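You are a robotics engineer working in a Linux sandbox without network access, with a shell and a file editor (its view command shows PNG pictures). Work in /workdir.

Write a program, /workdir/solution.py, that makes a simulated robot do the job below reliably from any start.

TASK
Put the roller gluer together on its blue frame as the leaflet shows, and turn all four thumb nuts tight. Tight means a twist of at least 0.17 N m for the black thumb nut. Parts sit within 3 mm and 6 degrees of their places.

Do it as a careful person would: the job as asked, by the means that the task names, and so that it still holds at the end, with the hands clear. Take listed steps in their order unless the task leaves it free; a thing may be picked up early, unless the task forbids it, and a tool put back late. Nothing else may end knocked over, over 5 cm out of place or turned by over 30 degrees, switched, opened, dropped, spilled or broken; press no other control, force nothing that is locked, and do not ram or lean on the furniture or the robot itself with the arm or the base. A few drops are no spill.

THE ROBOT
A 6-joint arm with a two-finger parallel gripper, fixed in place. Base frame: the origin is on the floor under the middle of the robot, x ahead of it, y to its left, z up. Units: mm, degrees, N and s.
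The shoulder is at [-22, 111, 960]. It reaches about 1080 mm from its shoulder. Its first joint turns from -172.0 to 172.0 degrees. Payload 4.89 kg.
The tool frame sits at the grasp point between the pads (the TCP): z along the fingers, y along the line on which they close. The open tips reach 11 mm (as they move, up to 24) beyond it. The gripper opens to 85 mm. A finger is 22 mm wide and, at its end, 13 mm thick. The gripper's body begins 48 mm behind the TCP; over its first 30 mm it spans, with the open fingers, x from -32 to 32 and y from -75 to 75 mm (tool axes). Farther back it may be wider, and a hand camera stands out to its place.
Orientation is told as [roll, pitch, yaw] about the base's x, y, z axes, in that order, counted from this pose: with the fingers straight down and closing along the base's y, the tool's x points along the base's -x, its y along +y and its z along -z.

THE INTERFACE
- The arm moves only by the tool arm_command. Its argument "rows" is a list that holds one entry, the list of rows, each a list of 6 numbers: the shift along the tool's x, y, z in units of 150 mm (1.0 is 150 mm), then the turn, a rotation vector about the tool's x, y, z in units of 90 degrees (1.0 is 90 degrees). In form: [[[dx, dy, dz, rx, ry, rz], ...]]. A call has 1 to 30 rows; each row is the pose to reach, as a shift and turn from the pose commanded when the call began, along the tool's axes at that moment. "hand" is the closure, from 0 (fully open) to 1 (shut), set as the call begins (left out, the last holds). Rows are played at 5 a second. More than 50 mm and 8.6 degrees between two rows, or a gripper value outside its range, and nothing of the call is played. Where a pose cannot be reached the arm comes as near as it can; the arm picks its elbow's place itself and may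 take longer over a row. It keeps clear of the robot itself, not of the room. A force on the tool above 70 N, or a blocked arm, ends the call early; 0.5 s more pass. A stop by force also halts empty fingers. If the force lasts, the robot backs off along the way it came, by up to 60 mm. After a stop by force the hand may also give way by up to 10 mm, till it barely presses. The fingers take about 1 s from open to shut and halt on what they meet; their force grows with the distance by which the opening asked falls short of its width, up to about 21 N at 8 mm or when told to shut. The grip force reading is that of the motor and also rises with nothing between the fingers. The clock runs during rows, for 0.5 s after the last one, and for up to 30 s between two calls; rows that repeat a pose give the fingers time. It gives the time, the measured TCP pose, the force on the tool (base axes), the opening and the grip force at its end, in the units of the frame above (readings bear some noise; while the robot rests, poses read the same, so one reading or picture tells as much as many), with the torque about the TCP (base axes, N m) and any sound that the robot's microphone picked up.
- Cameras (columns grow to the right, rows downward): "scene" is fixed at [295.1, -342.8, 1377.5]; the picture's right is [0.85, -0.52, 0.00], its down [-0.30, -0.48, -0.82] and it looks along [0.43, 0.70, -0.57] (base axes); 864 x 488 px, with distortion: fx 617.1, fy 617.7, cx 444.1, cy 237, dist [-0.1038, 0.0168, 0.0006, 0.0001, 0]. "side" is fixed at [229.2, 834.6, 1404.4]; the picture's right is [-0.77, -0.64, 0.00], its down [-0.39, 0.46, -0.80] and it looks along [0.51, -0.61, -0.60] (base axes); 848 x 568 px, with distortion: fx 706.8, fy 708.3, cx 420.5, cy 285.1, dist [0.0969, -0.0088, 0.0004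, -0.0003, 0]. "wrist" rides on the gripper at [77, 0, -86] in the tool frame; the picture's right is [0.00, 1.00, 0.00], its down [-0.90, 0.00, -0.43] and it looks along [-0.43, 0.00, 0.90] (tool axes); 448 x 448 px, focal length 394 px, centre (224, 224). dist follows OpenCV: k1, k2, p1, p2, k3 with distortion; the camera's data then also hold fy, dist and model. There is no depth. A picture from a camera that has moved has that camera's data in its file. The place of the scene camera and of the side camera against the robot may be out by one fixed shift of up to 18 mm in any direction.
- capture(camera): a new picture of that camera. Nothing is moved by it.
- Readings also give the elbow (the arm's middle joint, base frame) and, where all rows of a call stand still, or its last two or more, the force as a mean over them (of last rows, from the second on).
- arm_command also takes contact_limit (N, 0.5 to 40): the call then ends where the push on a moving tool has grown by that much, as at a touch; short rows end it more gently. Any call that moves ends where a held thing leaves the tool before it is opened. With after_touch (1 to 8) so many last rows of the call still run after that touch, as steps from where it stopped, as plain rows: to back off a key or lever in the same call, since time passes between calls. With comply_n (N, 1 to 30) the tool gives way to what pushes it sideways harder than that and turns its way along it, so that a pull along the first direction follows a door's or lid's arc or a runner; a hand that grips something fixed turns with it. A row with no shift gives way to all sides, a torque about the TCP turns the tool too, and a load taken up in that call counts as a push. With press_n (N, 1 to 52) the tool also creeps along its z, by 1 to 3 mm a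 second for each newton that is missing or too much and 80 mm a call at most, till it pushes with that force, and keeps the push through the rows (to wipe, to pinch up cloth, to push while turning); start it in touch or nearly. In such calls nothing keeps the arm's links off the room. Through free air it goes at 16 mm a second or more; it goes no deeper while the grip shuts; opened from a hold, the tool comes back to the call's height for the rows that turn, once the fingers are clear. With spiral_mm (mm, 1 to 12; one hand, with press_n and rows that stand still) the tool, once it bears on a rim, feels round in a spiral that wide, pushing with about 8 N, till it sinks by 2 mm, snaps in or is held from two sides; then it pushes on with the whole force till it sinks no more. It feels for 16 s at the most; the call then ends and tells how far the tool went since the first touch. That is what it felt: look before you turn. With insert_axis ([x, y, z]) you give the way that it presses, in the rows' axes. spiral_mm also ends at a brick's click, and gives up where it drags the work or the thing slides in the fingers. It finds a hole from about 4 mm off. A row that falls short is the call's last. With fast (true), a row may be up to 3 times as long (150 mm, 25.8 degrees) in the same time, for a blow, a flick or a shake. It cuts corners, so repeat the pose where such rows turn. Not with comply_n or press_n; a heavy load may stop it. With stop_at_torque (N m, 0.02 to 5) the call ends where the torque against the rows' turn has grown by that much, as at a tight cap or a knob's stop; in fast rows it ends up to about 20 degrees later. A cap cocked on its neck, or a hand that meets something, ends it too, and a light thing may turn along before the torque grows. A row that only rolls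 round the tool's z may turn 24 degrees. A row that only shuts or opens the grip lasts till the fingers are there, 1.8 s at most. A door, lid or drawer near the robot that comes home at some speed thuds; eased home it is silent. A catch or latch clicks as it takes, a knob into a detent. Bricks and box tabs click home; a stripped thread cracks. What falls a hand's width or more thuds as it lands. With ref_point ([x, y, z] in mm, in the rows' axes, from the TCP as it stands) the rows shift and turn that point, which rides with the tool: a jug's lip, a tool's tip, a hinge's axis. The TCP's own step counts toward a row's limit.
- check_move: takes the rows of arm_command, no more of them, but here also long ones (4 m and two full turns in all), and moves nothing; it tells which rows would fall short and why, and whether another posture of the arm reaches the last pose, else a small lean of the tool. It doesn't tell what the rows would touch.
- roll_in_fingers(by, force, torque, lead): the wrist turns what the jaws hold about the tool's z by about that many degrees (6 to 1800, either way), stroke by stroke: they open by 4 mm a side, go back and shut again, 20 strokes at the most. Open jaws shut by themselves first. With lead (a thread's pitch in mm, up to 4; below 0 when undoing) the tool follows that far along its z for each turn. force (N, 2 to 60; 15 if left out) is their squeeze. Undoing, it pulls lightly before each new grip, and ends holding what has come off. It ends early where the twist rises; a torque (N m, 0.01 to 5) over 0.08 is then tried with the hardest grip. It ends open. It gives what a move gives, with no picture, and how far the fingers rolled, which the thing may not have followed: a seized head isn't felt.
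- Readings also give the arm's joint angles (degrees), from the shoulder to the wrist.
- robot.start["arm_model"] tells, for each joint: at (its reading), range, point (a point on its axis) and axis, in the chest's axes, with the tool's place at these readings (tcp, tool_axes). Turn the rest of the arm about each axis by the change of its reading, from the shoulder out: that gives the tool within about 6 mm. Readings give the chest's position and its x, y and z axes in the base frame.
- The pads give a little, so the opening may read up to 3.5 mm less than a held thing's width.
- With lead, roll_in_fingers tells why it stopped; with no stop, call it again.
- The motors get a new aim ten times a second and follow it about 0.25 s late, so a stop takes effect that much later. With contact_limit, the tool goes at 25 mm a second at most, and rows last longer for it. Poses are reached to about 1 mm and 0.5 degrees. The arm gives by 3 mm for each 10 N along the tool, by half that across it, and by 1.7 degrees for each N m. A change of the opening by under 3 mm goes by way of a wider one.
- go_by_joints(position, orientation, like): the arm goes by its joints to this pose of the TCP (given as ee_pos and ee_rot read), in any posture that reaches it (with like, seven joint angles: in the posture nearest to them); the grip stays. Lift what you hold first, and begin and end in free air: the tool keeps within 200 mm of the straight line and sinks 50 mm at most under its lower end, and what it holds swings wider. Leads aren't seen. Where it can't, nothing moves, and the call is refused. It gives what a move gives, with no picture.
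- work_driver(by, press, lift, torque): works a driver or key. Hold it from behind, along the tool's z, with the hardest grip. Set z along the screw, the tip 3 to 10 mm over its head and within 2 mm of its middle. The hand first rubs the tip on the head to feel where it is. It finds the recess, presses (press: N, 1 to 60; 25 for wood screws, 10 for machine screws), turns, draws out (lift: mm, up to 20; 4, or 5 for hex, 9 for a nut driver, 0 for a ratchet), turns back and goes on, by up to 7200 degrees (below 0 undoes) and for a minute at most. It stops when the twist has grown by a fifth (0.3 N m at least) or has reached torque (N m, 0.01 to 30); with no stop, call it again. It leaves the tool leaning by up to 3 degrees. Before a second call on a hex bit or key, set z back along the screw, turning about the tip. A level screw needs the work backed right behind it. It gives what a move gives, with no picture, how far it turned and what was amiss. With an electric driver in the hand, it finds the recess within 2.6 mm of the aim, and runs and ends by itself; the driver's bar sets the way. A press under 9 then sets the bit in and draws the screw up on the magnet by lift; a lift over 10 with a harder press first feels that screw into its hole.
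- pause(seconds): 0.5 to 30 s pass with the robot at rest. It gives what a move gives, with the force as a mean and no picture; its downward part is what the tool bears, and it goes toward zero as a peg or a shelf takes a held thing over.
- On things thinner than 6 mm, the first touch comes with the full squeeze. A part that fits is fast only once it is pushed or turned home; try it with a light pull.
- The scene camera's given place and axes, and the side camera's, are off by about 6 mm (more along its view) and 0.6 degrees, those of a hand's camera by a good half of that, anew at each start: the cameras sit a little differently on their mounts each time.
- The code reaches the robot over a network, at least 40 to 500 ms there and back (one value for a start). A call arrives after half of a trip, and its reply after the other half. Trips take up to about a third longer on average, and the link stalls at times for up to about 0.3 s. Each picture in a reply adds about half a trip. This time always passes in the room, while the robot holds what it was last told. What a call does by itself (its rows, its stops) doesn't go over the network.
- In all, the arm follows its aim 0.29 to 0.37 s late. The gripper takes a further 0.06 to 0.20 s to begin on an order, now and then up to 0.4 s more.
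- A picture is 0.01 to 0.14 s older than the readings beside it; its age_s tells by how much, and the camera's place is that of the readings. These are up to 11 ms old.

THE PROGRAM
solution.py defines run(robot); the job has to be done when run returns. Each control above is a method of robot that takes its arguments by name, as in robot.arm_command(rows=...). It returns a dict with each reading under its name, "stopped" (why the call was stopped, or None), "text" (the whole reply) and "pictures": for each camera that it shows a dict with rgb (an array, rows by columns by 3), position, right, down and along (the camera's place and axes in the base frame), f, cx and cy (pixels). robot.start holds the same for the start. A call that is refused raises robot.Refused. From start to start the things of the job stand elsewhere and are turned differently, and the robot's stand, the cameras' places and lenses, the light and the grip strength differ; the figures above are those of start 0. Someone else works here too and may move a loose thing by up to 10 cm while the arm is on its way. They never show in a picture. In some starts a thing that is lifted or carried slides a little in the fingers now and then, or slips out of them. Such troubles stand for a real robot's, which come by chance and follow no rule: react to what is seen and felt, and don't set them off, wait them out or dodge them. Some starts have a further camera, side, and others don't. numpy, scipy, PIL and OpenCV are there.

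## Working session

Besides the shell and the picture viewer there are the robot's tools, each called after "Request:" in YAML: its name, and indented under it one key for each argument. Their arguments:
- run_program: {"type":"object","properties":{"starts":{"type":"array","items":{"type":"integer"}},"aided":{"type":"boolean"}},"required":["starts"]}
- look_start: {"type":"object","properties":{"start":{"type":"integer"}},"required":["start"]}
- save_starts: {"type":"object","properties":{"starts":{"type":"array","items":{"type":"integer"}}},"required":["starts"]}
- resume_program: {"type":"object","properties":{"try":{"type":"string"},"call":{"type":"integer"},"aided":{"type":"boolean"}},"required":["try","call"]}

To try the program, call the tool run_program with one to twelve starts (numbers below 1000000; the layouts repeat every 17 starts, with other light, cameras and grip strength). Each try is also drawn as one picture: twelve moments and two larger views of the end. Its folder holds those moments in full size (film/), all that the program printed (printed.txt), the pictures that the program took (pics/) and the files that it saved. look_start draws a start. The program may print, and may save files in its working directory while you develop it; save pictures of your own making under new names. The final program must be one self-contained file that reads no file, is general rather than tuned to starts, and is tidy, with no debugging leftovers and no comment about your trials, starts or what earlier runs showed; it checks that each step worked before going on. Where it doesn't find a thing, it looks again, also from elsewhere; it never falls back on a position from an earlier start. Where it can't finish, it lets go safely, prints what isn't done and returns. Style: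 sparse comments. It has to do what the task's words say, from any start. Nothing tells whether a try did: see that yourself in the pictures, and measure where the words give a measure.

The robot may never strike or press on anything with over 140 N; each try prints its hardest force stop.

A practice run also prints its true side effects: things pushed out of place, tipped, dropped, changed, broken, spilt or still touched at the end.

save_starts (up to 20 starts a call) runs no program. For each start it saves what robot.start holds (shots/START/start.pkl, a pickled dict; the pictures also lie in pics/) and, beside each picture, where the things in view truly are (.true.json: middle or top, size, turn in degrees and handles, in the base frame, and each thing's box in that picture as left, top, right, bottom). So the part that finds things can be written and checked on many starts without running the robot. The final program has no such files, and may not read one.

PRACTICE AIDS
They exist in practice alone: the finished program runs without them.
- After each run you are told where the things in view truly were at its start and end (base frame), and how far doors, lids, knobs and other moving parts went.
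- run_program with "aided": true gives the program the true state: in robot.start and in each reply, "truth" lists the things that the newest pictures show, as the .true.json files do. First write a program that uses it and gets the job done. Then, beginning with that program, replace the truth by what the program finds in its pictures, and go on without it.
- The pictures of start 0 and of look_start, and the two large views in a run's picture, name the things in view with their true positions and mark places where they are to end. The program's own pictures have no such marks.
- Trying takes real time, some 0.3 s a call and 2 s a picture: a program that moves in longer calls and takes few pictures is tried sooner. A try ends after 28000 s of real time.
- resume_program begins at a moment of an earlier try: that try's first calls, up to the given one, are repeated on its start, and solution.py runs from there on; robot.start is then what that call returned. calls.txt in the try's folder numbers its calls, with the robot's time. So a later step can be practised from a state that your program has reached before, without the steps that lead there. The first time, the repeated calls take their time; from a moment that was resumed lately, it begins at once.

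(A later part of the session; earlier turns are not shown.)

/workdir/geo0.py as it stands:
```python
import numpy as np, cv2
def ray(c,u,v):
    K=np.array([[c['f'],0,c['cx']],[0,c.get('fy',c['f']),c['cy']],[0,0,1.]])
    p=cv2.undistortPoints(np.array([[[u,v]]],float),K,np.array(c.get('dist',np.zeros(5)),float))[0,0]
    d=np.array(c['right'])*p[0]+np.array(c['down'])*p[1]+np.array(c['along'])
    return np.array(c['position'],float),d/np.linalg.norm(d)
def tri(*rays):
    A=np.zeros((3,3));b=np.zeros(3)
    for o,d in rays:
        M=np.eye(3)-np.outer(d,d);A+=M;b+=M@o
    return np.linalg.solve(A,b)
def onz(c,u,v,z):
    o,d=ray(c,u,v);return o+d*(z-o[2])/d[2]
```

View /workdir/pics/leaf.png

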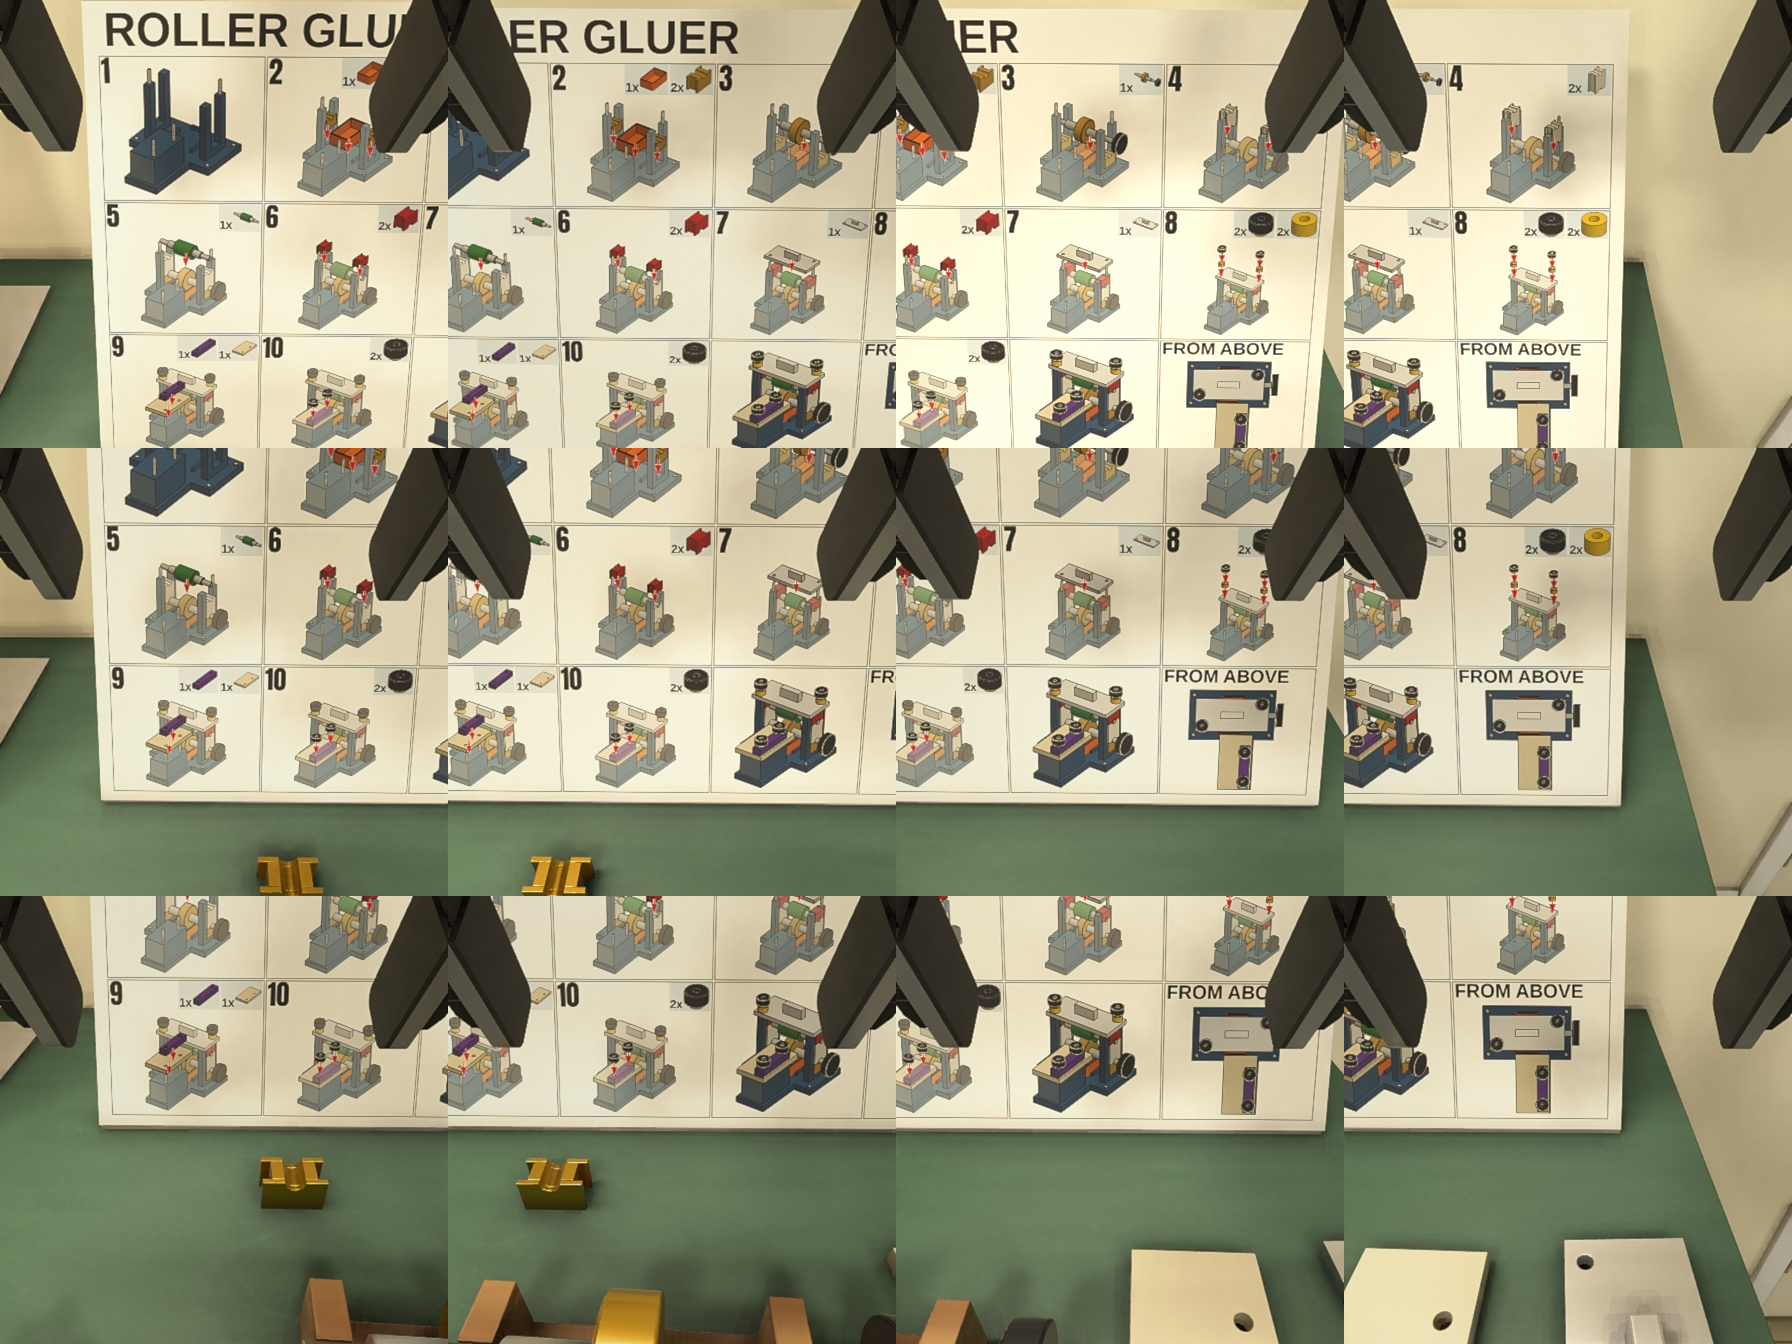

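```bash
cd /workdir; cat > solution.py <<'E'
import numpy as np
import pickle
from scipy.spatial.transform import Rotation as Rot
R0 = np.diag([-1., 1., -1.])
def rot_of(rpy): return Rot.from_euler('xyz', rpy, degrees=True).as_matrix() @ R0
class Arm:
    def __init__(s, robot):
        s.r = robot; s.last = robot.start
    def move(s, p, R, step=45, **kw):
        p = np.array(p, float)
        for it in range(3):
            p0 = np.array(s.last['ee_pos']); Ra = rot_of(s.last['ee_rot'])
            d = Ra.T @ (p - p0); w = Rot.from_matrix(Ra.T @ R).as_rotvec(degrees=True)
            if it and np.linalg.norm(d) < 3: break
            n = int(max(np.linalg.norm(d) / step, np.linalg.norm(w) / 8) + 1)
            rows = [list(d * k / n / 150) + list(w * k / n / 90) for k in list(range(1, n + 1)) + [n]][:30]
            s.last = s.r.arm_command(rows=[[[float(x) for x in r] for r in rows]], **kw)
            e = np.array(s.last['ee_pos']) - p
            print(np.round(p), np.round(e, 1), np.round(Rot.from_matrix(rot_of(s.last['ee_rot']) @ R.T).as_rotvec(degrees=True), 2), s.last['stopped'], s.last['clock'], s.last['contact_force'])
            if np.linalg.norm(e) > 3: print(s.last['text'], {k: v for k, v in s.last.items() if k not in ('text', 'truth')})
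        return s.last
def run(robot):
    a = Arm(robot)
    def cam_at(c, R):
        return np.array(c) - R @ np.array([77, 0, -86.])
    shots = []
    def shoot(n):
        r = robot.capture(camera='wrist')
        shots.append((n, r['pictures']['wrist'], r['ee_pos'], r['ee_rot']))
    def look(n, tgt, dist, yaw, pitch):
        R = rot_of([0, pitch, yaw])
        al = R @ np.array([-.43, 0, .903])
        a.move(cam_at(np.array(tgt) - al * dist, R), R); shoot(n)
    a.move([560, 260, 1100], rot_of([0, 0, 0])); shoot('over')
    for t, ys in ((215, (385, 285, 185, 85)), (135, (85, 185, 285, 385)), (50, (385, 285, 185, 85))):
        for y in ys:
            look(f'leaf{y}_{t}', [980 + .5 * (t+5), y, 740 + .866 * (t+5)], 160, 0, -25)
    a.move([800, 260, 1050], rot_of([0, 0, 0]))
    F = [650, 260, 790]
    for yaw in (0, 45, 90, 135, 90, 0, -45, -90, -135):
        look(f'frame{yaw}', F, 260, yaw, 0)
    a.move([650, 260, 1050], rot_of([0, 0, -45]))
    look('frametop', F, 260, 0, 25)
    look('frametop90', F, 260, 90, 25)
    look('framelow0', [660, 260, 800], 240, 0, -35)
    a.move([650, 260, 1000], rot_of([0, 0, 45]))
    look('framelow90', [640, 260, 800], 240, 90, -35)
    a.move([650, 260, 1000], rot_of([0, 0, 0]))
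    look('framelow-90', [640, 260, 800], 240, -90, -35)
    a.move([650, 260, 1000], rot_of([0, 0, 0]))
    pickle.dump(shots, open('shots.pkl', 'wb'))
E
```

```text
(no output)
```

Request:
run_program:
  starts: [0]

```text
start 0: the program crashed; ended at 3 s after 2 calls; force stops 0; side effects: none; picture: runs/004_start0/film.png
truly, at the start (base frame, mm): brass lower bearing middle [927.0, 330.0, 750.0], turned 179.0 degrees; brass lower bearing middle [548.0, 474.0, 750.0], turned 107.0 degrees; white middle bearing middle [610.0, 461.0, 760.0], turned 171.0 degrees; white middle bearing middle [816.0, 442.0, 760.0], turned 128.0 degrees; red top bearing middle [611.0, 379.0, 750.0], turned -11.0 degrees; red top bearing middle [671.0, 533.0, 750.0], turned 111.0 degrees; orange glue pan middle [691.0, 431.0, 752.0], turned -78.0 degrees; brass glue roller middle [825.0, 266.0, 776.0], turned -93.0 degrees; green press roller middle [678.0, 121.0, 756.0], turned 62.0 degrees; silver bridge plate middle [830.0, 38.0, 753.0], turned 1.0 degrees; yellow rubber buffer middle [552.0, 187.0, 745.0], turned -122.0 degrees; yellow rubber buffer middle [757.0, 130.0, 745.0], turned 97.0 degrees; cream feed plate middle [836.0, 135.0, 745.0], turned -92.0 degrees; purple guide bar middle [546.0, 380.0, 747.0], turned 156.0 degrees; black thumb nut middle [704.0, 102.0, 748.0], turned 46.0 degrees; black thumb nut middle [708.0, 374.0, 748.0], turned 97.0 degrees
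truly, at the end (base frame, mm): brass lower bearing middle [927.0, 330.0, 750.0], turned 179.0 degrees; brass lower bearing middle [548.0, 474.0, 750.0], turned 107.0 degrees; white middle bearing middle [610.0, 461.0, 760.0], turned 171.0 degrees; white middle bearing middle [816.0, 442.0, 760.0], turned 128.0 degrees; red top bearing middle [611.0, 379.0, 750.0], turned -11.0 degrees; red top bearing middle [671.0, 533.0, 750.0], turned 111.0 degrees; orange glue pan middle [691.0, 431.0, 752.0], turned -78.0 degrees; brass glue roller middle [825.0, 266.0, 776.0], turned -93.0 degrees; green press roller middle [678.0, 121.0, 756.0], turned 62.0 degrees; silver bridge plate middle [830.0, 38.0, 753.0], turned 1.0 degrees; yellow rubber buffer middle [552.0, 187.0, 745.0], turned -122.0 degrees; yellow rubber buffer middle [757.0, 130.0, 745.0], turned 97.0 degrees; cream feed plate middle [836.0, 135.0, 745.0], turned -92.0 degrees; purple guide bar middle [546.0, 380.0, 747.0], turned 156.0 degrees; black thumb nut middle [704.0, 102.0, 748.0], turned 46.0 degrees; black thumb nut middle [708.0, 374.0, 748.0], turned 97.0 degrees
[ 560.  260. 1100.] [0.6 0.  0.4] [0.  0.1 0. ] None 2.1 [-1.0, -0.6, -1.4]
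Traceback (most recent call last):
  File "solution.py", line 34, in run
    a.move([560, 260, 1100], rot_of([0, 0, 0])); shoot('over')
                                                 ~~~~~^^^^^^^^
  File "solution.py", line 29, in shoot
    shots.append((n, r['pictures']['wrist'], r['ee_pos'], r['ee_rot']))
                                             ~^^^^^^^^^^
KeyError: 'ee_pos'
```

```bash
cd /workdir; sed -i "s/r\['ee_pos'\], r\['ee_rot'\]))/a.last['ee_pos'], a.last['ee_rot']))/" solution.py
```

```text
(no output)
```

Request:
run_program:
  starts: [0]
  aided: true

```text
start 0: the program ran to its end; ended at 94 s after 72 calls; force stops 0; side effects: none; picture: runs/005_start0/film.png
truly, at the start (base frame, mm): brass lower bearing middle [927.0, 330.0, 750.0], turned 179.0 degrees; brass lower bearing middle [548.0, 474.0, 750.0], turned 107.0 degrees; white middle bearing middle [610.0, 461.0, 760.0], turned 171.0 degrees; white middle bearing middle [816.0, 442.0, 760.0], turned 128.0 degrees; red top bearing middle [611.0, 379.0, 750.0], turned -11.0 degrees; red top bearing middle [671.0, 533.0, 750.0], turned 111.0 degrees; orange glue pan middle [691.0, 431.0, 752.0], turned -78.0 degrees; brass glue roller middle [825.0, 266.0, 776.0], turned -93.0 degrees; green press roller middle [678.0, 121.0, 756.0], turned 62.0 degrees; silver bridge plate middle [830.0, 38.0, 753.0], turned 1.0 degrees; yellow rubber buffer middle [552.0, 187.0, 745.0], turned -122.0 degrees; yellow rubber buffer middle [757.0, 130.0, 745.0], turned 97.0 degrees; cream feed plate middle [836.0, 135.0, 745.0], turned -92.0 degrees; purple guide bar middle [546.0, 380.0, 747.0], turned 156.0 degrees; black thumb nut middle [704.0, 102.0, 748.0],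 turned 46.0 degrees; black thumb nut middle [708.0, 374.0, 748.0], turned 97.0 degrees
truly, at the end (base frame, mm): brass lower bearing middle [927.0, 330.0, 750.0], turned 179.0 degrees; brass lower bearing middle [548.0, 474.0, 750.0], turned 107.0 degrees; white middle bearing middle [610.0, 461.0, 760.0], turned 171.0 degrees; white middle bearing middle [816.0, 442.0, 760.0], turned 128.0 degrees; red top bearing middle [611.0, 379.0, 750.0], turned -11.0 degrees; red top bearing middle [671.0, 533.0, 750.0], turned 111.0 degrees; orange glue pan middle [691.0, 431.0, 752.0], turned -78.0 degrees; brass glue roller middle [825.0, 266.0, 776.0], turned -93.0 degrees; green press roller middle [678.0, 121.0, 756.0], turned 62.0 degrees; silver bridge plate middle [830.0, 38.0, 753.0], turned 1.0 degrees; yellow rubber buffer middle [552.0, 187.0, 745.0], turned -122.0 degrees; yellow rubber buffer middle [757.0, 130.0, 745.0], turned 97.0 degrees; cream feed plate middle [836.0, 135.0, 745.0], turned -92.0 degrees; purple guide bar middle [546.0, 380.0, 747.0], turned 156.0 degrees; black thumb nut middle [704.0, 102.0, 748.0], turned 46.0 degrees; black thumb nut middle [708.0, 374.0, 748.0], turned 97.0 degrees
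050.] [-1.4  2.7 -3. ] [-0.2 -0.2 -0. ] None 39.7 [-0.5, -0.1, -0.8]
clock: 39.7
ee_pos: [798.6, 262.7, 1047.0]
ee_rot: [-0.2, -0.2, 0.0]
contact_force: [-0.5, -0.1, -0.8]
ft_torque: [-0.02, -0.02, -0.01]
grip_width: 85.0
grasp_force: 0.0
joint angles: [9.8, 41.2, 0.0, 47.5, 88.9, 90.2, 9.7]
elbow: [335.8, 52.9, 1282.0]
joints allow a turn about the tool's z of: [160.0, -180.0]
chest position: [-0.1, 0.2, 959.9]
chest axes: [[1.0, 0.0001, 0.0], [-0.0001, 1.0, 0.0], [0.0, 0.0, 1.0]] {'stopped': None, 'clock': 39.7, 'ee_pos': [798.6, 262.7, 1047.0], 'ee_rot': [-0.2, -0.2, 0.0], 'contact_force': [-0.5, -0.1, -0.8], 'ft_torque': [-0.02, -0.02, -0.01], 'grip_width': 85.0, 'grasp_force': 0.0, 'joint angles': [9.8, 41.2, 0.0, 47.5, 88.9, 90.2, 9.7], 'elbow': [335.8, 52.9, 1282.0], "joints allow a turn about the tool's z of": [160.0, -180.0], 'chest position': [-0.1, 0.2, 959.9], 'chest axes': [[1.0, 0.0001, 0.0], [-0.0001, 1.0, 0.0], [0.0, 0.0, 1.0]], 'pictures': {}}
[ 800.  260. 1050.] [ 0.2 -0.8  0.3] [-0.1 -0.1 -0. ] None 40.9 [0.7, 0.0, 0.2]
[615. 260. 939.] [1.3 0.  1.4] [0.1 0.  0. ] None 43.0 [-0.8, 0.0, -0.1]
[625. 235. 939.] [ 0.2 -1.1  0. ] [-0.07 -0.07  0.2 ] None 45.4 [0.4, -0.3, 0.1]
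[650. 225. 939.] [-0.2  0.2 -0.4] [0.  0.4 0. ] None 47.9 [-0.4, -0.2, 0.2]
[675. 235. 939.] [0.2 1.5 0. ] [ 0.07 -0.07  0.1 ] None 50.4 [-0.1, 0.0, -0.6]
[650. 225. 939.] [ 0.1 -0.4 -0.1] [-0.3  0.   0. ] None 53.0 [-0.2, -0.3, -0.5]
[615. 260. 939.] [-0.4 -1.1  0.4] [ 0.   0.  -0.1] None 56.6 [0.6, -0.1, 0.6]
[625. 285. 939.] [ 0.3  0.4 -0.9] [ 0.   -0.14  0.1 ] None 59.1 [-0.1, -0.1, -0.3]
[650. 295. 939.] [-0.1 -0.2  0.1] [ 0.   0.1 -0.1] None 61.6 [0.7, 0.4, -0.3]
[675. 285. 939.] [1.  0.3 0.2] [ 0.14 -0.   -0.1 ] None 64.1 [0.0, -0.6, -0.5]
[ 650.  260. 1050.] [-1.1 -0.4  0.2] [ 0.21 -0.21 -0.1 ] None 67.8 [-0.1, -0.3, 0.0]
[681. 260. 940.] [-1.1 -0.4 -0.4] [-0.27  0.1   0.33] None 70.1 [0.6, -0.4, 0.5]
[650. 291. 940.] [0.7 0.7 0.3] [-0.    0.18  0.02] None 73.8 [-1.0, 0.0, -0.5]
[564. 260. 892.] [-0.7  1.6 -0.6] [ 0.16 -0.2  -0.38] None 77.9 [-0.5, -0.6, -0.3]
[ 650.  260. 1000.] [ 1.8 -1.5  0.7] [-0.07  0.07  0.2 ] None 80.8 [0.7, 0.2, 1.6]
[640. 164. 892.] [-0.7  0.1 -1.2] [ 0.2  -0.16 -0.02] None 83.3 [-0.1, -0.3, -0.1]
[ 650.  260. 1000.] [ 0.1  1.3 -0.2] [-0.2 -0.   0.1] None 87.0 [-0.8, 0.2, -0.9]
[640. 356. 892.] [-0.2 -0.8 -0.3] [-0.1   0.16 -0.01] None 90.4 [0.3, 0.7, 0.0]
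[ 650.  260. 1000.] [ 0.7  1.9 -0.8] [ 0.3 -0.3  0. ] None 94.1 [0.2, -0.4, -0.2]
```

```bash
cd /workdir; grep -E '^\[' runs/005_start0/printed.txt | head -20 | cut -c1-150; head -16 runs/005_start0/printed.txt | cut -c1-300; cat > tools.py <<'E'
import pickle, numpy as np, cv2
from PIL import Image
def sheet(ims, cols, path, scale=1, labels=None):
    h=max(i.shape[0] for i in ims); w=max(i.shape[1] for i in ims)
    h,w=int(h*scale),int(w*scale)
    rows=(len(ims)+cols-1)//cols
    W=np.zeros((rows*h,cols*w,3),np.uint8)
    for k,i in enumerate(ims):
        i=cv2.resize(np.ascontiguousarray(i),(int(i.shape[1]*scale),int(i.shape[0]*scale)),interpolation=cv2.INTER_CUBIC if scale>1 else cv2.INTER_AREA)
        if labels: cv2.putText(i,str(labels[k]),(3,14),0,.5,(255,255,0),1)
        W[k//cols*h:k//cols*h+i.shape[0],k%cols*w:k%cols*w+i.shape[1]]=i
    Image.fromarray(W).save(path)
E
python3 -c "
from tools import *
S=pickle.load(open('runs/005_start0/shots.pkl','rb'))
D={n:p['rgb'] for n,p,_,_ in S}
ims=[D[f'leaf{y}_{t}'][::-1,::-1][84:364,84:364] for t in (215,135,50) for y in (385,285,185,85)]
sheet(ims,4,'pics/leaf.png',1.6)
sheet([D[n] for n in D if n.startswith('frame')],4,'pics/frame.png',1,[n for n in D if n.startswith('frame')])
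"
```

```text
[ 560.  260. 1100.] [ 0.4 -0.2  0.7] [0.  0.1 0. ] None 2.1 [-1.0, -0.6, -1.4]
[1073.  385.  987.] [-125.1  -29.9   25.3] [ 0.11  5.9  -0.26] None 5.3 [0.0, -0.6, -0.5]
[1073.  385.  987.] [-123.4  -30.2   24.8] [ 0.2   5.7  -0.22] None 6.3 [0.3, -0.5, -0.3]
[1073.  385.  987.] [-121.8  -29.9   24.1] [-0.11  5.3   0.26] None 7.3 [0.9, -0.1, 0.7]
[1073.  285.  987.] [-117.9   66.6   23.5] [0.36 5.   0.35] None 8.6 [0.0, 0.9, 0.2]
[1073.  285.  987.] [-114.5   63.2   21.4] [0.08 4.6  0.34] None 9.6 [-0.4, -0.4, -0.1]
[1073.  285.  987.] [-110.9   60.2   20.5] [0.55 4.2  0.33] None 10.7 [-0.3, 0.0, -0.1]
[1073.  185.  987.] [-96.1 136.5  15.7] [0.46 3.3  0.3 ] None 12.0 [-0.8, -0.4, -0.4]
[1073.  185.  987.] [-85.1 117.6  15. ] [0.64 2.5  0.38] None 13.0 [-0.5, -0.4, 0.8]
[1073.  185.  987.] [-79.  106.9  12.5] [0.36 2.   0.26] None 13.9 [0.5, -0.3, -1.0]
[1073.   85.  987.] [-46.3 113.6   7.1] [0.18 0.9  0.08] None 15.8 [0.0, 0.0, -0.4]
[1073.   85.  987.] [-37.8  85.3   3.6] [0.36 0.2  0.17] None 17.2 [0.2, 0.1, -0.2]
[1073.   85.  987.] [-34.4  75.9   3.5] [0.36 0.1  0.17] None 18.2 [-0.1, -0.1, 0.0]
[1033.   85.  918.] [-2.2 -0.6 -1. ] [ 0.09 -0.1   0.04] None 20.1 [0.3, 0.8, 0.2]
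[1033.  185.  918.] [0.7 0.6 0.3] [-0.09 -0.    0.06] None 22.0 [0.2, 0.2, -0.5]
[1033.  285.  918.] [ -0.6 -30.8   1. ] [-0.09 -0.    0.06] None 23.7 [0.0, -0.8, 1.1]
[1033.  285.  918.] [ -2.2 -21.5   0.7] [ 0.  -0.3  0. ] None 24.7 [0.3, 0.4, 0.1]
[1033.  285.  918.] [ -3.2 -17.7   0.7] [ 0.  -0.3  0. ] None 25.7 [-0.3, -0.6, 1.0]
[1033.  385.  918.] [  -4.6 -108.3    0.2] [ 0.36 -0.6  -0.03] None 27.0 [-0.8, 0.1, 0.9]
[1033.  385.  918.] [-6.300e+00 -1.029e+02 -1.000e-01] [ 0.45 -0.6  -0.09] None 27.9 [0.2, 0.9, 0.2]
[ 560.  260. 1100.] [ 0.4 -0.2  0.7] [0.  0.1 0. ] None 2.1 [-1.0, -0.6, -1.4]
[1073.  385.  987.] [-125.1  -29.9   25.3] [ 0.11  5.9  -0.26] None 5.3 [0.0, -0.6, -0.5]
clock: 5.3
ee_pos: [947.6, 355.1, 1012.3]
ee_rot: [0.1, -19.1, -0.3]
contact_force: [0.0, -0.6, -0.5]
ft_torque: [-0.01, -0.01, -0.02]
grip_width: 85.0
grasp_force: 0.1
joint angles: [15.0, 71.5, 0.0, 1.6, 91.6, 94.8, 14.4]
elbow: [447.1, 113.8, 1094.6]
out of reach, approached as far as the arm can: row 10 (row 10: joint 3 at its end (1 is at the shoulder); short by 42.0 mm and 2.0 degrees)
joints allow a turn about the tool's z of: [160.0, -180.0]
chest position: [-0.1, 0.2, 959.9]
chest axes: [[1.0, 0.0, 0.0], [0.0, 1.0, 0.0], [0.0, 0.0, 1.0]] {'stopped': None, 'clock': 5.3, 'ee_pos': [947.6, 355.1, 1012.3], 'ee_rot': [0.1, -19.1, -0.3], 'contact_force': [0.0, -0.6, -0.5], 'ft_torque': [-0.01, -0.01, -0.02], 'grip_width': 85.0, 'grasp_force': 0.1, 'joint angles': [15.0, 71.5,
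[1073.  385.  987.] [-123.4  -30.2   24.8] [ 0.2   5.7  -0.22] None 6.3 [0.3, -0.5, -0.3]
```

View /workdir/pics/leaf.png

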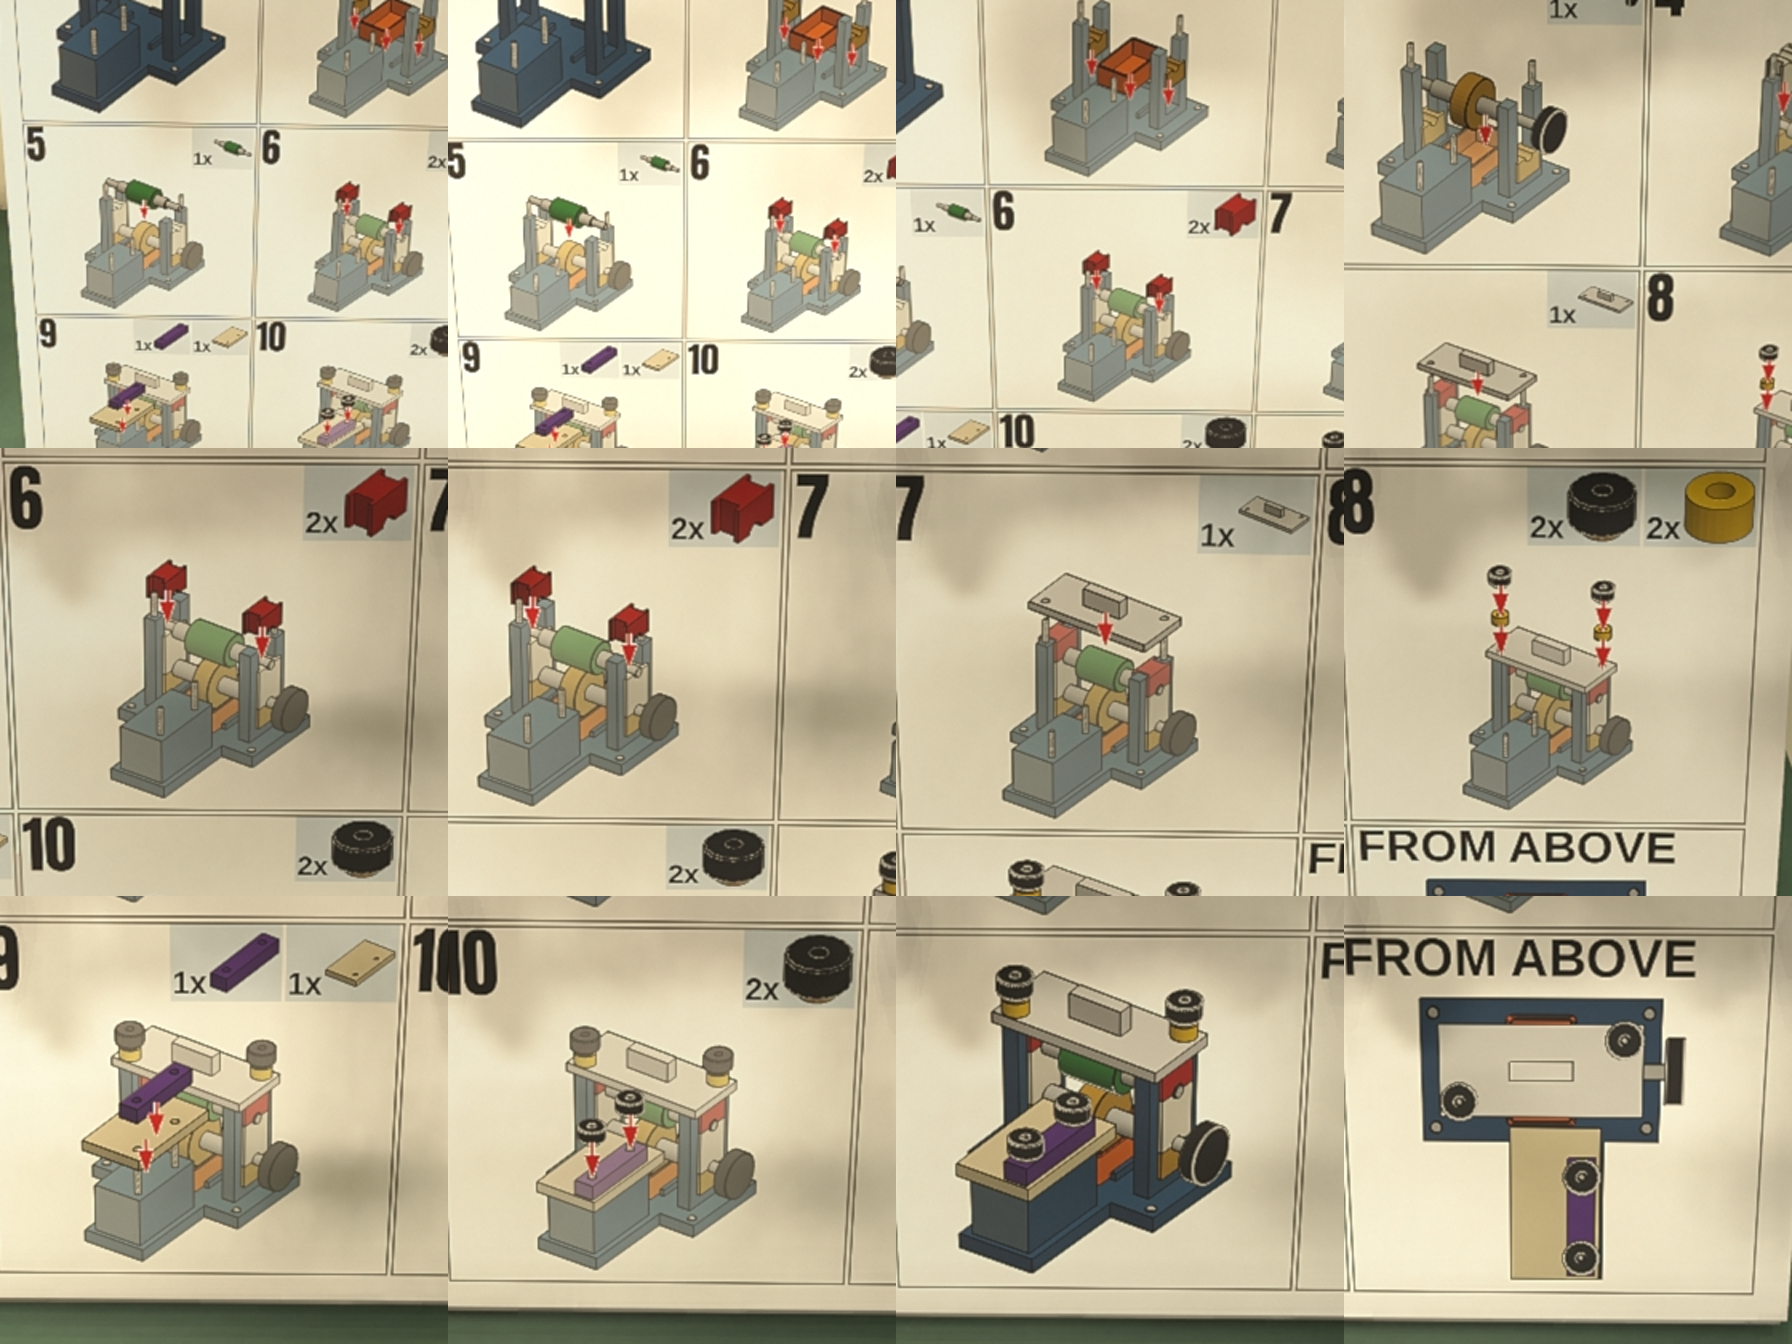

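View /workdir/pics/frame.png

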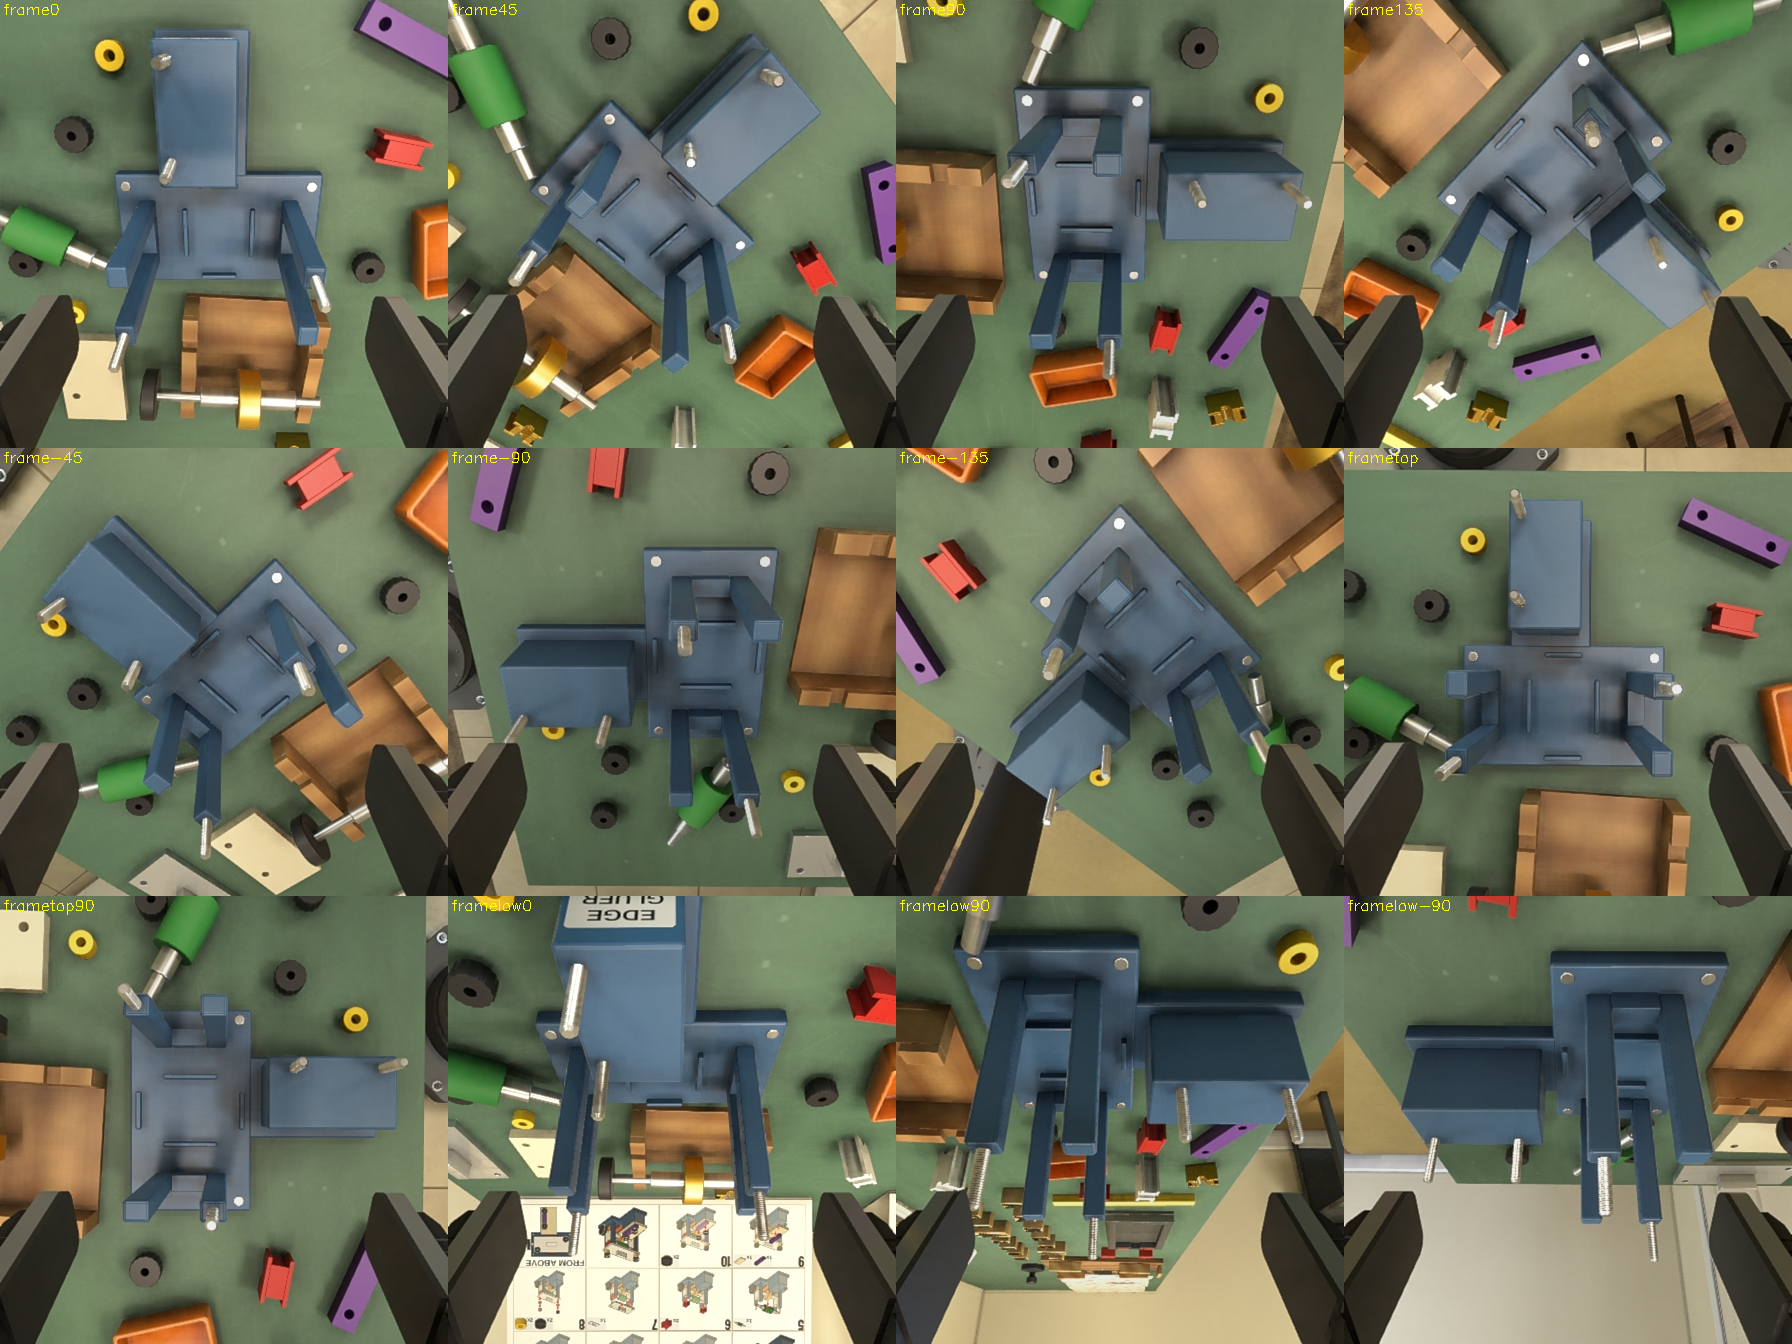

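```bash
cd /workdir; python3 - <<'E'
s=open('solution.py').read()
i=s.index("    a.move([560, 260, 1100]")
s=s[:i].replace("if np.linalg.norm(e) > 3: print(s.last['text'], {k: v for k, v in s.last.items() if k not in ('text', 'truth')})","")
s=s.replace("            print(np.round(p)","            if np.linalg.norm(e) > 4: print(np.round(p)")
s+='''    a.move([560, 260, 1100], rot_of([0, 0, 0]))
    parts = dict(lo=(548,474,750), bar=(546,380,747), top=(671,533,750), pan=(691,431,752), mid=(816,442,760), GR=(825,266,776), feed=(836,135,745), br=(830,38,753), PR=(678,121,756), buf=(552,187,745), nut=(548, 85, 748))
    def ok(tgt, dist, yaw, pitch):
        R = rot_of([0, pitch, yaw]); al = R @ np.array([-.43, 0, .903])
        p = cam_at(np.array(tgt) - al * dist, R)
        pts = [(x, y, z) for x in (-32, 32) for y in (-75, 0, 75) for z in (-50, -100, -200)] + [(x, y, z) for x in (-12, 12) for y in (-60, 60) for z in (15, -20)] + [(x, y, z) for x in (55, 110) for y in (-25, 25) for z in (-65, -130)]
        P = np.array(pts) @ R.T + p
        if ((abs(P[:, 0] - 640) < 120) & (abs(P[:, 1] - 260) < 100) & (P[:, 2] < 905)).any(): return False
        if (P[:, 0] > 950 + (P[:, 2] - 740) * .55).any() or P[:, 2].min() < 805: return False
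        w = p - R[:, 2] * 242
        return np.hypot(w[0] - 60, w[1]) < 890
    for n, c in parts.items():
        big = n in ('GR', 'PR', 'br', 'feed')
        for yaw, pitch in ((0, 12), (0, -25), (55, -25), (110, -25), (-55, -25), (-110, -25)):
            for dist in ((200, 240) if big else (165, 200, 240)):
                if ok(c, dist, yaw, pitch):
                    p = np.array(a.last['ee_pos']); p[2] = 960
                    if a.last['ee_pos'][2] < 950: a.move(p, rot_of(a.last['ee_rot']))
                    R = rot_of([0, pitch, yaw]); q = cam_at(np.array(c) - R @ np.array([-.43, 0, .903]) * dist, R); q[2] = 960
                    if abs(yaw - a.last['ee_rot'][2]) > 150: a.move(p, rot_of([0, pitch, 0]))
                    a.move(q, R)
                    look(f'{n}_{yaw}_{pitch}', c, dist, yaw, pitch)
                    break
    p = np.array(a.last['ee_pos']); p[2] = 1000
    a.move(p, rot_of(a.last['ee_rot']))
    a.move([520, 450, 1050], rot_of([0, 0, 0]))
    for yaw in (-50, 40):
        a.move([480, 540, 1090], rot_of([0, 0, yaw]))
        for h in (0, .3, .55, .78, 1):
            a.last = robot.arm_command(rows=[[[0]*6]*6], hand=h)
            print(h, a.last['grip_width'], a.last['grasp_force'])
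            if yaw < 0: shoot(f'grip_{h}_{a.last["grip_width"]}')
            shots.append((f'side_{yaw}_{h}_{a.last["grip_width"]}', robot.capture(camera='side')['pictures']['side'], a.last['ee_pos'], a.last['ee_rot']))
    pickle.dump(shots, open('shots.pkl', 'wb'))
'''
open('solution.py','w').write(s)
E
python3 -c "
from geo0 import *
import pickle
P=pickle.load(open('shots/0/start.pkl','rb'))['pictures']
for p in ((448,367),(464,403)): print(onz(P['scene'],*p,748))
for p in ((527,322),(560,305)): print(onz(P['side'],*p,748))
"
```

```text
[613.49816181 166.55853023 748.        ]
[597.54725342 101.21866334 748.        ]
[612.1123082  137.29406212 748.        ]
[596.23964869  73.13552005 748.        ]
```

Request:
save_starts:
  starts: [17,18,29,34,46,1000,1001,1002]

```text
shots/17: start.pkl, pics/000_scene.true.json, pics/000_wrist.true.json, pics/000_side.true.json
shots/18: start.pkl, pics/000_scene.true.json, pics/000_wrist.true.json, pics/000_side.true.json
shots/29: start.pkl, pics/000_scene.true.json, pics/000_wrist.true.json, pics/000_side.true.json
shots/34: start.pkl, pics/000_scene.true.json, pics/000_wrist.true.json, pics/000_side.true.json
shots/46: start.pkl, pics/000_scene.true.json, pics/000_wrist.true.json, pics/000_side.true.json
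shots/1000: start.pkl, pics/000_scene.true.json, pics/000_wrist.true.json, pics/000_side.true.json
shots/1001: start.pkl, pics/000_scene.true.json, pics/000_wrist.true.json, pics/000_side.true.json
shots/1002: start.pkl, pics/000_scene.true.json, pics/000_wrist.true.json, pics/000_side.true.json
```

```bash
cd /workdir; sed -i 's/nut=(548, 85, 748)/nut=(597, 87, 748)/' solution.py; python3 -c "
import json,pickle,glob
ab={'brass lower bearing':'lo','white middle bearing':'mid','red top bearing':'top','orange glue pan':'pan','brass glue roller':'GR','green press roller':'PR','silver bridge plate':'br','yellow rubber buffer':'buf','cream feed plate':'feed','purple guide bar':'bar','black thumb nut':'nut'}
for s in (17,18,29,34,46,1000,1001,1002):
    d=pickle.load(open(f'shots/{s}/start.pkl','rb'))
    t=json.load(open(f'shots/{s}/pics/000_scene.true.json'))
    print(s,s%17,d['ee_pos'],{k:v['position'].tolist() for k,v in d['pictures'].items() if k!='wrist'},' '.join('%s(%d,%d,%d|%d%s)'%(ab.get(x['name'],x['name']),*x['centre'],x['yaw'],',T%d'%x['tilt'] if x['tilt'] else '') for x in t['things'][5:9]))
"
```

```text
17 0 [552.4, -273.2, 1078.5] {'scene': [326.7, 668.0, 1561.5], 'side': [785.7, -480.8, 1563.5]} top(671,534,750|111) pan(691,431,752|-78) GR(825,267,776|-93) PR(678,121,756|62)
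18 1 [568.2, -9.3, 1040.9] {'scene': [247.1, 818.3, 1346.8], 'side': [109.9, -376.4, 1346.6]} top(478,404,750|-114) pan(767,371,752|78) GR(738,171,776|-90) PR(603,46,756|-170)
29 12 [336.4, 348.5, 1116.0] {'scene': [303.7, -148.2, 1482.6], 'side': [370.8, 931.7, 1524.3]} top(830,567,750|-156) pan(953,579,752|17) GR(843,300,764|92,T54) PR(621,281,756|85)
34 0 [630.9, -131.3, 1127.7] {'scene': [372.5, 637.9, 1585.1], 'side': [27.3, 1134.2, 2046.3]} top(671,534,750|111) pan(691,431,752|-78) GR(825,267,776|-93) PR(678,121,756|62)
46 12 [592.5, 196.2, 1089.5] {'scene': [558.3, 868.2, 1626.7], 'side': [386.4, -264.8, 1365.3]} top(830,567,750|-156) pan(953,579,752|17) GR(843,300,764|92,T54) PR(621,281,756|85)
1000 14 [369.6, -229.6, 1124.6] {'scene': [81.2, 510.1, 1511.1], 'side': [1256.0, 481.5, 1466.9]} top(677,-171,750|157) pan(852,-56,752|-12) GR(527,121,764|-104,T2) PR(870,74,756|166,T1)
1001 15 [530.8, 179.8, 1036.5] {'scene': [537.6, -172.1, 1604.4], 'side': [540.9, 717.0, 1583.3]} top(768,507,750|-40) pan(636,365,752|-78) GR(875,67,764|104,T178) PR(674,74,756|-145)
1002 16 [559.2, -30.5, 1083.4] {'scene': [453.3, 775.8, 1484.3], 'side': [341.5, -465.5, 1353.6]} top(616,426,750|0) pan(556,415,752|176) GR(630,-18,764|44,T2) PR(783,354,756|-76)
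```

Request:
run_program:
  starts: [0]
  aided: true

```text
start 0: the program ran to its end; ended at 286 s after 181 calls; force stops 0; side effects: none; picture: runs/007_start0/film.png
truly, at the start (base frame, mm): brass lower bearing middle [927.0, 330.0, 750.0], turned 179.0 degrees; brass lower bearing middle [548.0, 474.0, 750.0], turned 107.0 degrees; white middle bearing middle [610.0, 461.0, 760.0], turned 171.0 degrees; white middle bearing middle [816.0, 442.0, 760.0], turned 128.0 degrees; red top bearing middle [611.0, 379.0, 750.0], turned -11.0 degrees; red top bearing middle [671.0, 533.0, 750.0], turned 111.0 degrees; orange glue pan middle [691.0, 431.0, 752.0], turned -78.0 degrees; brass glue roller middle [825.0, 266.0, 776.0], turned -93.0 degrees; green press roller middle [678.0, 121.0, 756.0], turned 62.0 degrees; silver bridge plate middle [830.0, 38.0, 753.0], turned 1.0 degrees; yellow rubber buffer middle [552.0, 187.0, 745.0], turned -122.0 degrees; yellow rubber buffer middle [757.0, 130.0, 745.0], turned 97.0 degrees; cream feed plate middle [836.0, 135.0, 745.0], turned -92.0 degrees; purple guide bar middle [546.0, 380.0, 747.0], turned 156.0 degrees; black thumb nut middle [704.0, 102.0, 748.0], turned 46.0 degrees; black thumb nut middle [708.0, 374.0, 748.0], turned 97.0 degrees
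truly, at the end (base frame, mm): brass lower bearing middle [927.0, 330.0, 750.0], turned 179.0 degrees; brass lower bearing middle [548.0, 474.0, 750.0], turned 107.0 degrees; white middle bearing middle [610.0, 461.0, 760.0], turned 171.0 degrees; white middle bearing middle [816.0, 442.0, 760.0], turned 128.0 degrees; red top bearing middle [611.0, 379.0, 750.0], turned -11.0 degrees; red top bearing middle [671.0, 533.0, 750.0], turned 111.0 degrees; orange glue pan middle [691.0, 431.0, 752.0], turned -78.0 degrees; brass glue roller middle [825.0, 266.0, 776.0], turned -93.0 degrees; green press roller middle [678.0, 121.0, 756.0], turned 62.0 degrees; silver bridge plate middle [830.0, 38.0, 753.0], turned 1.0 degrees; yellow rubber buffer middle [552.0, 187.0, 745.0], turned -122.0 degrees; yellow rubber buffer middle [757.0, 130.0, 745.0], turned 97.0 degrees; cream feed plate middle [836.0, 135.0, 745.0], turned -92.0 degrees; purple guide bar middle [546.0, 380.0, 747.0], turned 156.0 degrees; black thumb nut middle [704.0, 102.0, 748.0], turned 46.0 degrees; black thumb nut middle [708.0, 374.0, 748.0], turned 97.0 degrees
[801.  -1. 960.] [-0.8  1.9  3.5] [-0.05 -0.07 -0.04] None 167.9 [0.7, -0.2, 0.2]
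0 85.0 0.1
0.3 59.2 0.1
0.55 38.6 0.1
0.78 17.9 0.0
1 0.0 15.6
0 85.0 0.1
0.3 59.4 0.0
0.55 38.3 0.0
0.78 18.3 0.0
1 0.1 15.7
```

```bash
cd /workdir; python3 -c "
from tools import *
S=pickle.load(open('runs/007_start0/shots.pkl','rb'))
D={n:p['rgb'] for n,p,_,_ in S}
print(list(D))
N=[n for n in D if n.split('_')[0] in ('lo','top','mid','buf','nut')]
sheet([D[n][154:294,154:294][::-1,::-1] for n in N],6,'pics/a.png',2,N)
N=[n for n in D if n.split('_')[0] in ('GR','PR','pan','br','feed','bar')]
sheet([D[n][64:384,64:384][::-1,::-1] for n in N],6,'pics/b.png',.95,N)
"
```

```text
['lo_0_12', 'lo_0_-25', 'lo_-55_-25', 'lo_-110_-25', 'bar_0_-25', 'bar_-55_-25', 'bar_-110_-25', 'top_0_12', 'top_0_-25', 'top_-55_-25', 'pan_0_12', 'pan_-55_-25', 'mid_0_-25', 'mid_110_-25', 'mid_-55_-25', 'GR_0_12', 'GR_110_-25', 'feed_0_12', 'feed_55_-25', 'feed_110_-25', 'feed_-110_-25', 'br_0_12', 'br_0_-25', 'br_55_-25', 'br_110_-25', 'br_-110_-25', 'PR_55_-25', 'PR_110_-25', 'buf_0_-25', 'buf_55_-25', 'buf_110_-25', 'nut_0_12', 'nut_0_-25', 'nut_55_-25', 'nut_110_-25', 'grip_0_85.0', 'side_-50_0_85.0', 'grip_0.3_59.2', 'side_-50_0.3_59.2', 'grip_0.55_38.6', 'side_-50_0.55_38.6', 'grip_0.78_17.9', 'side_-50_0.78_17.9', 'grip_1_0.0', 'side_-50_1_0.0', 'side_40_0_85.0', 'side_40_0.3_59.4', 'side_40_0.55_38.3', 'side_40_0.78_18.3', 'side_40_1_0.1']
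```

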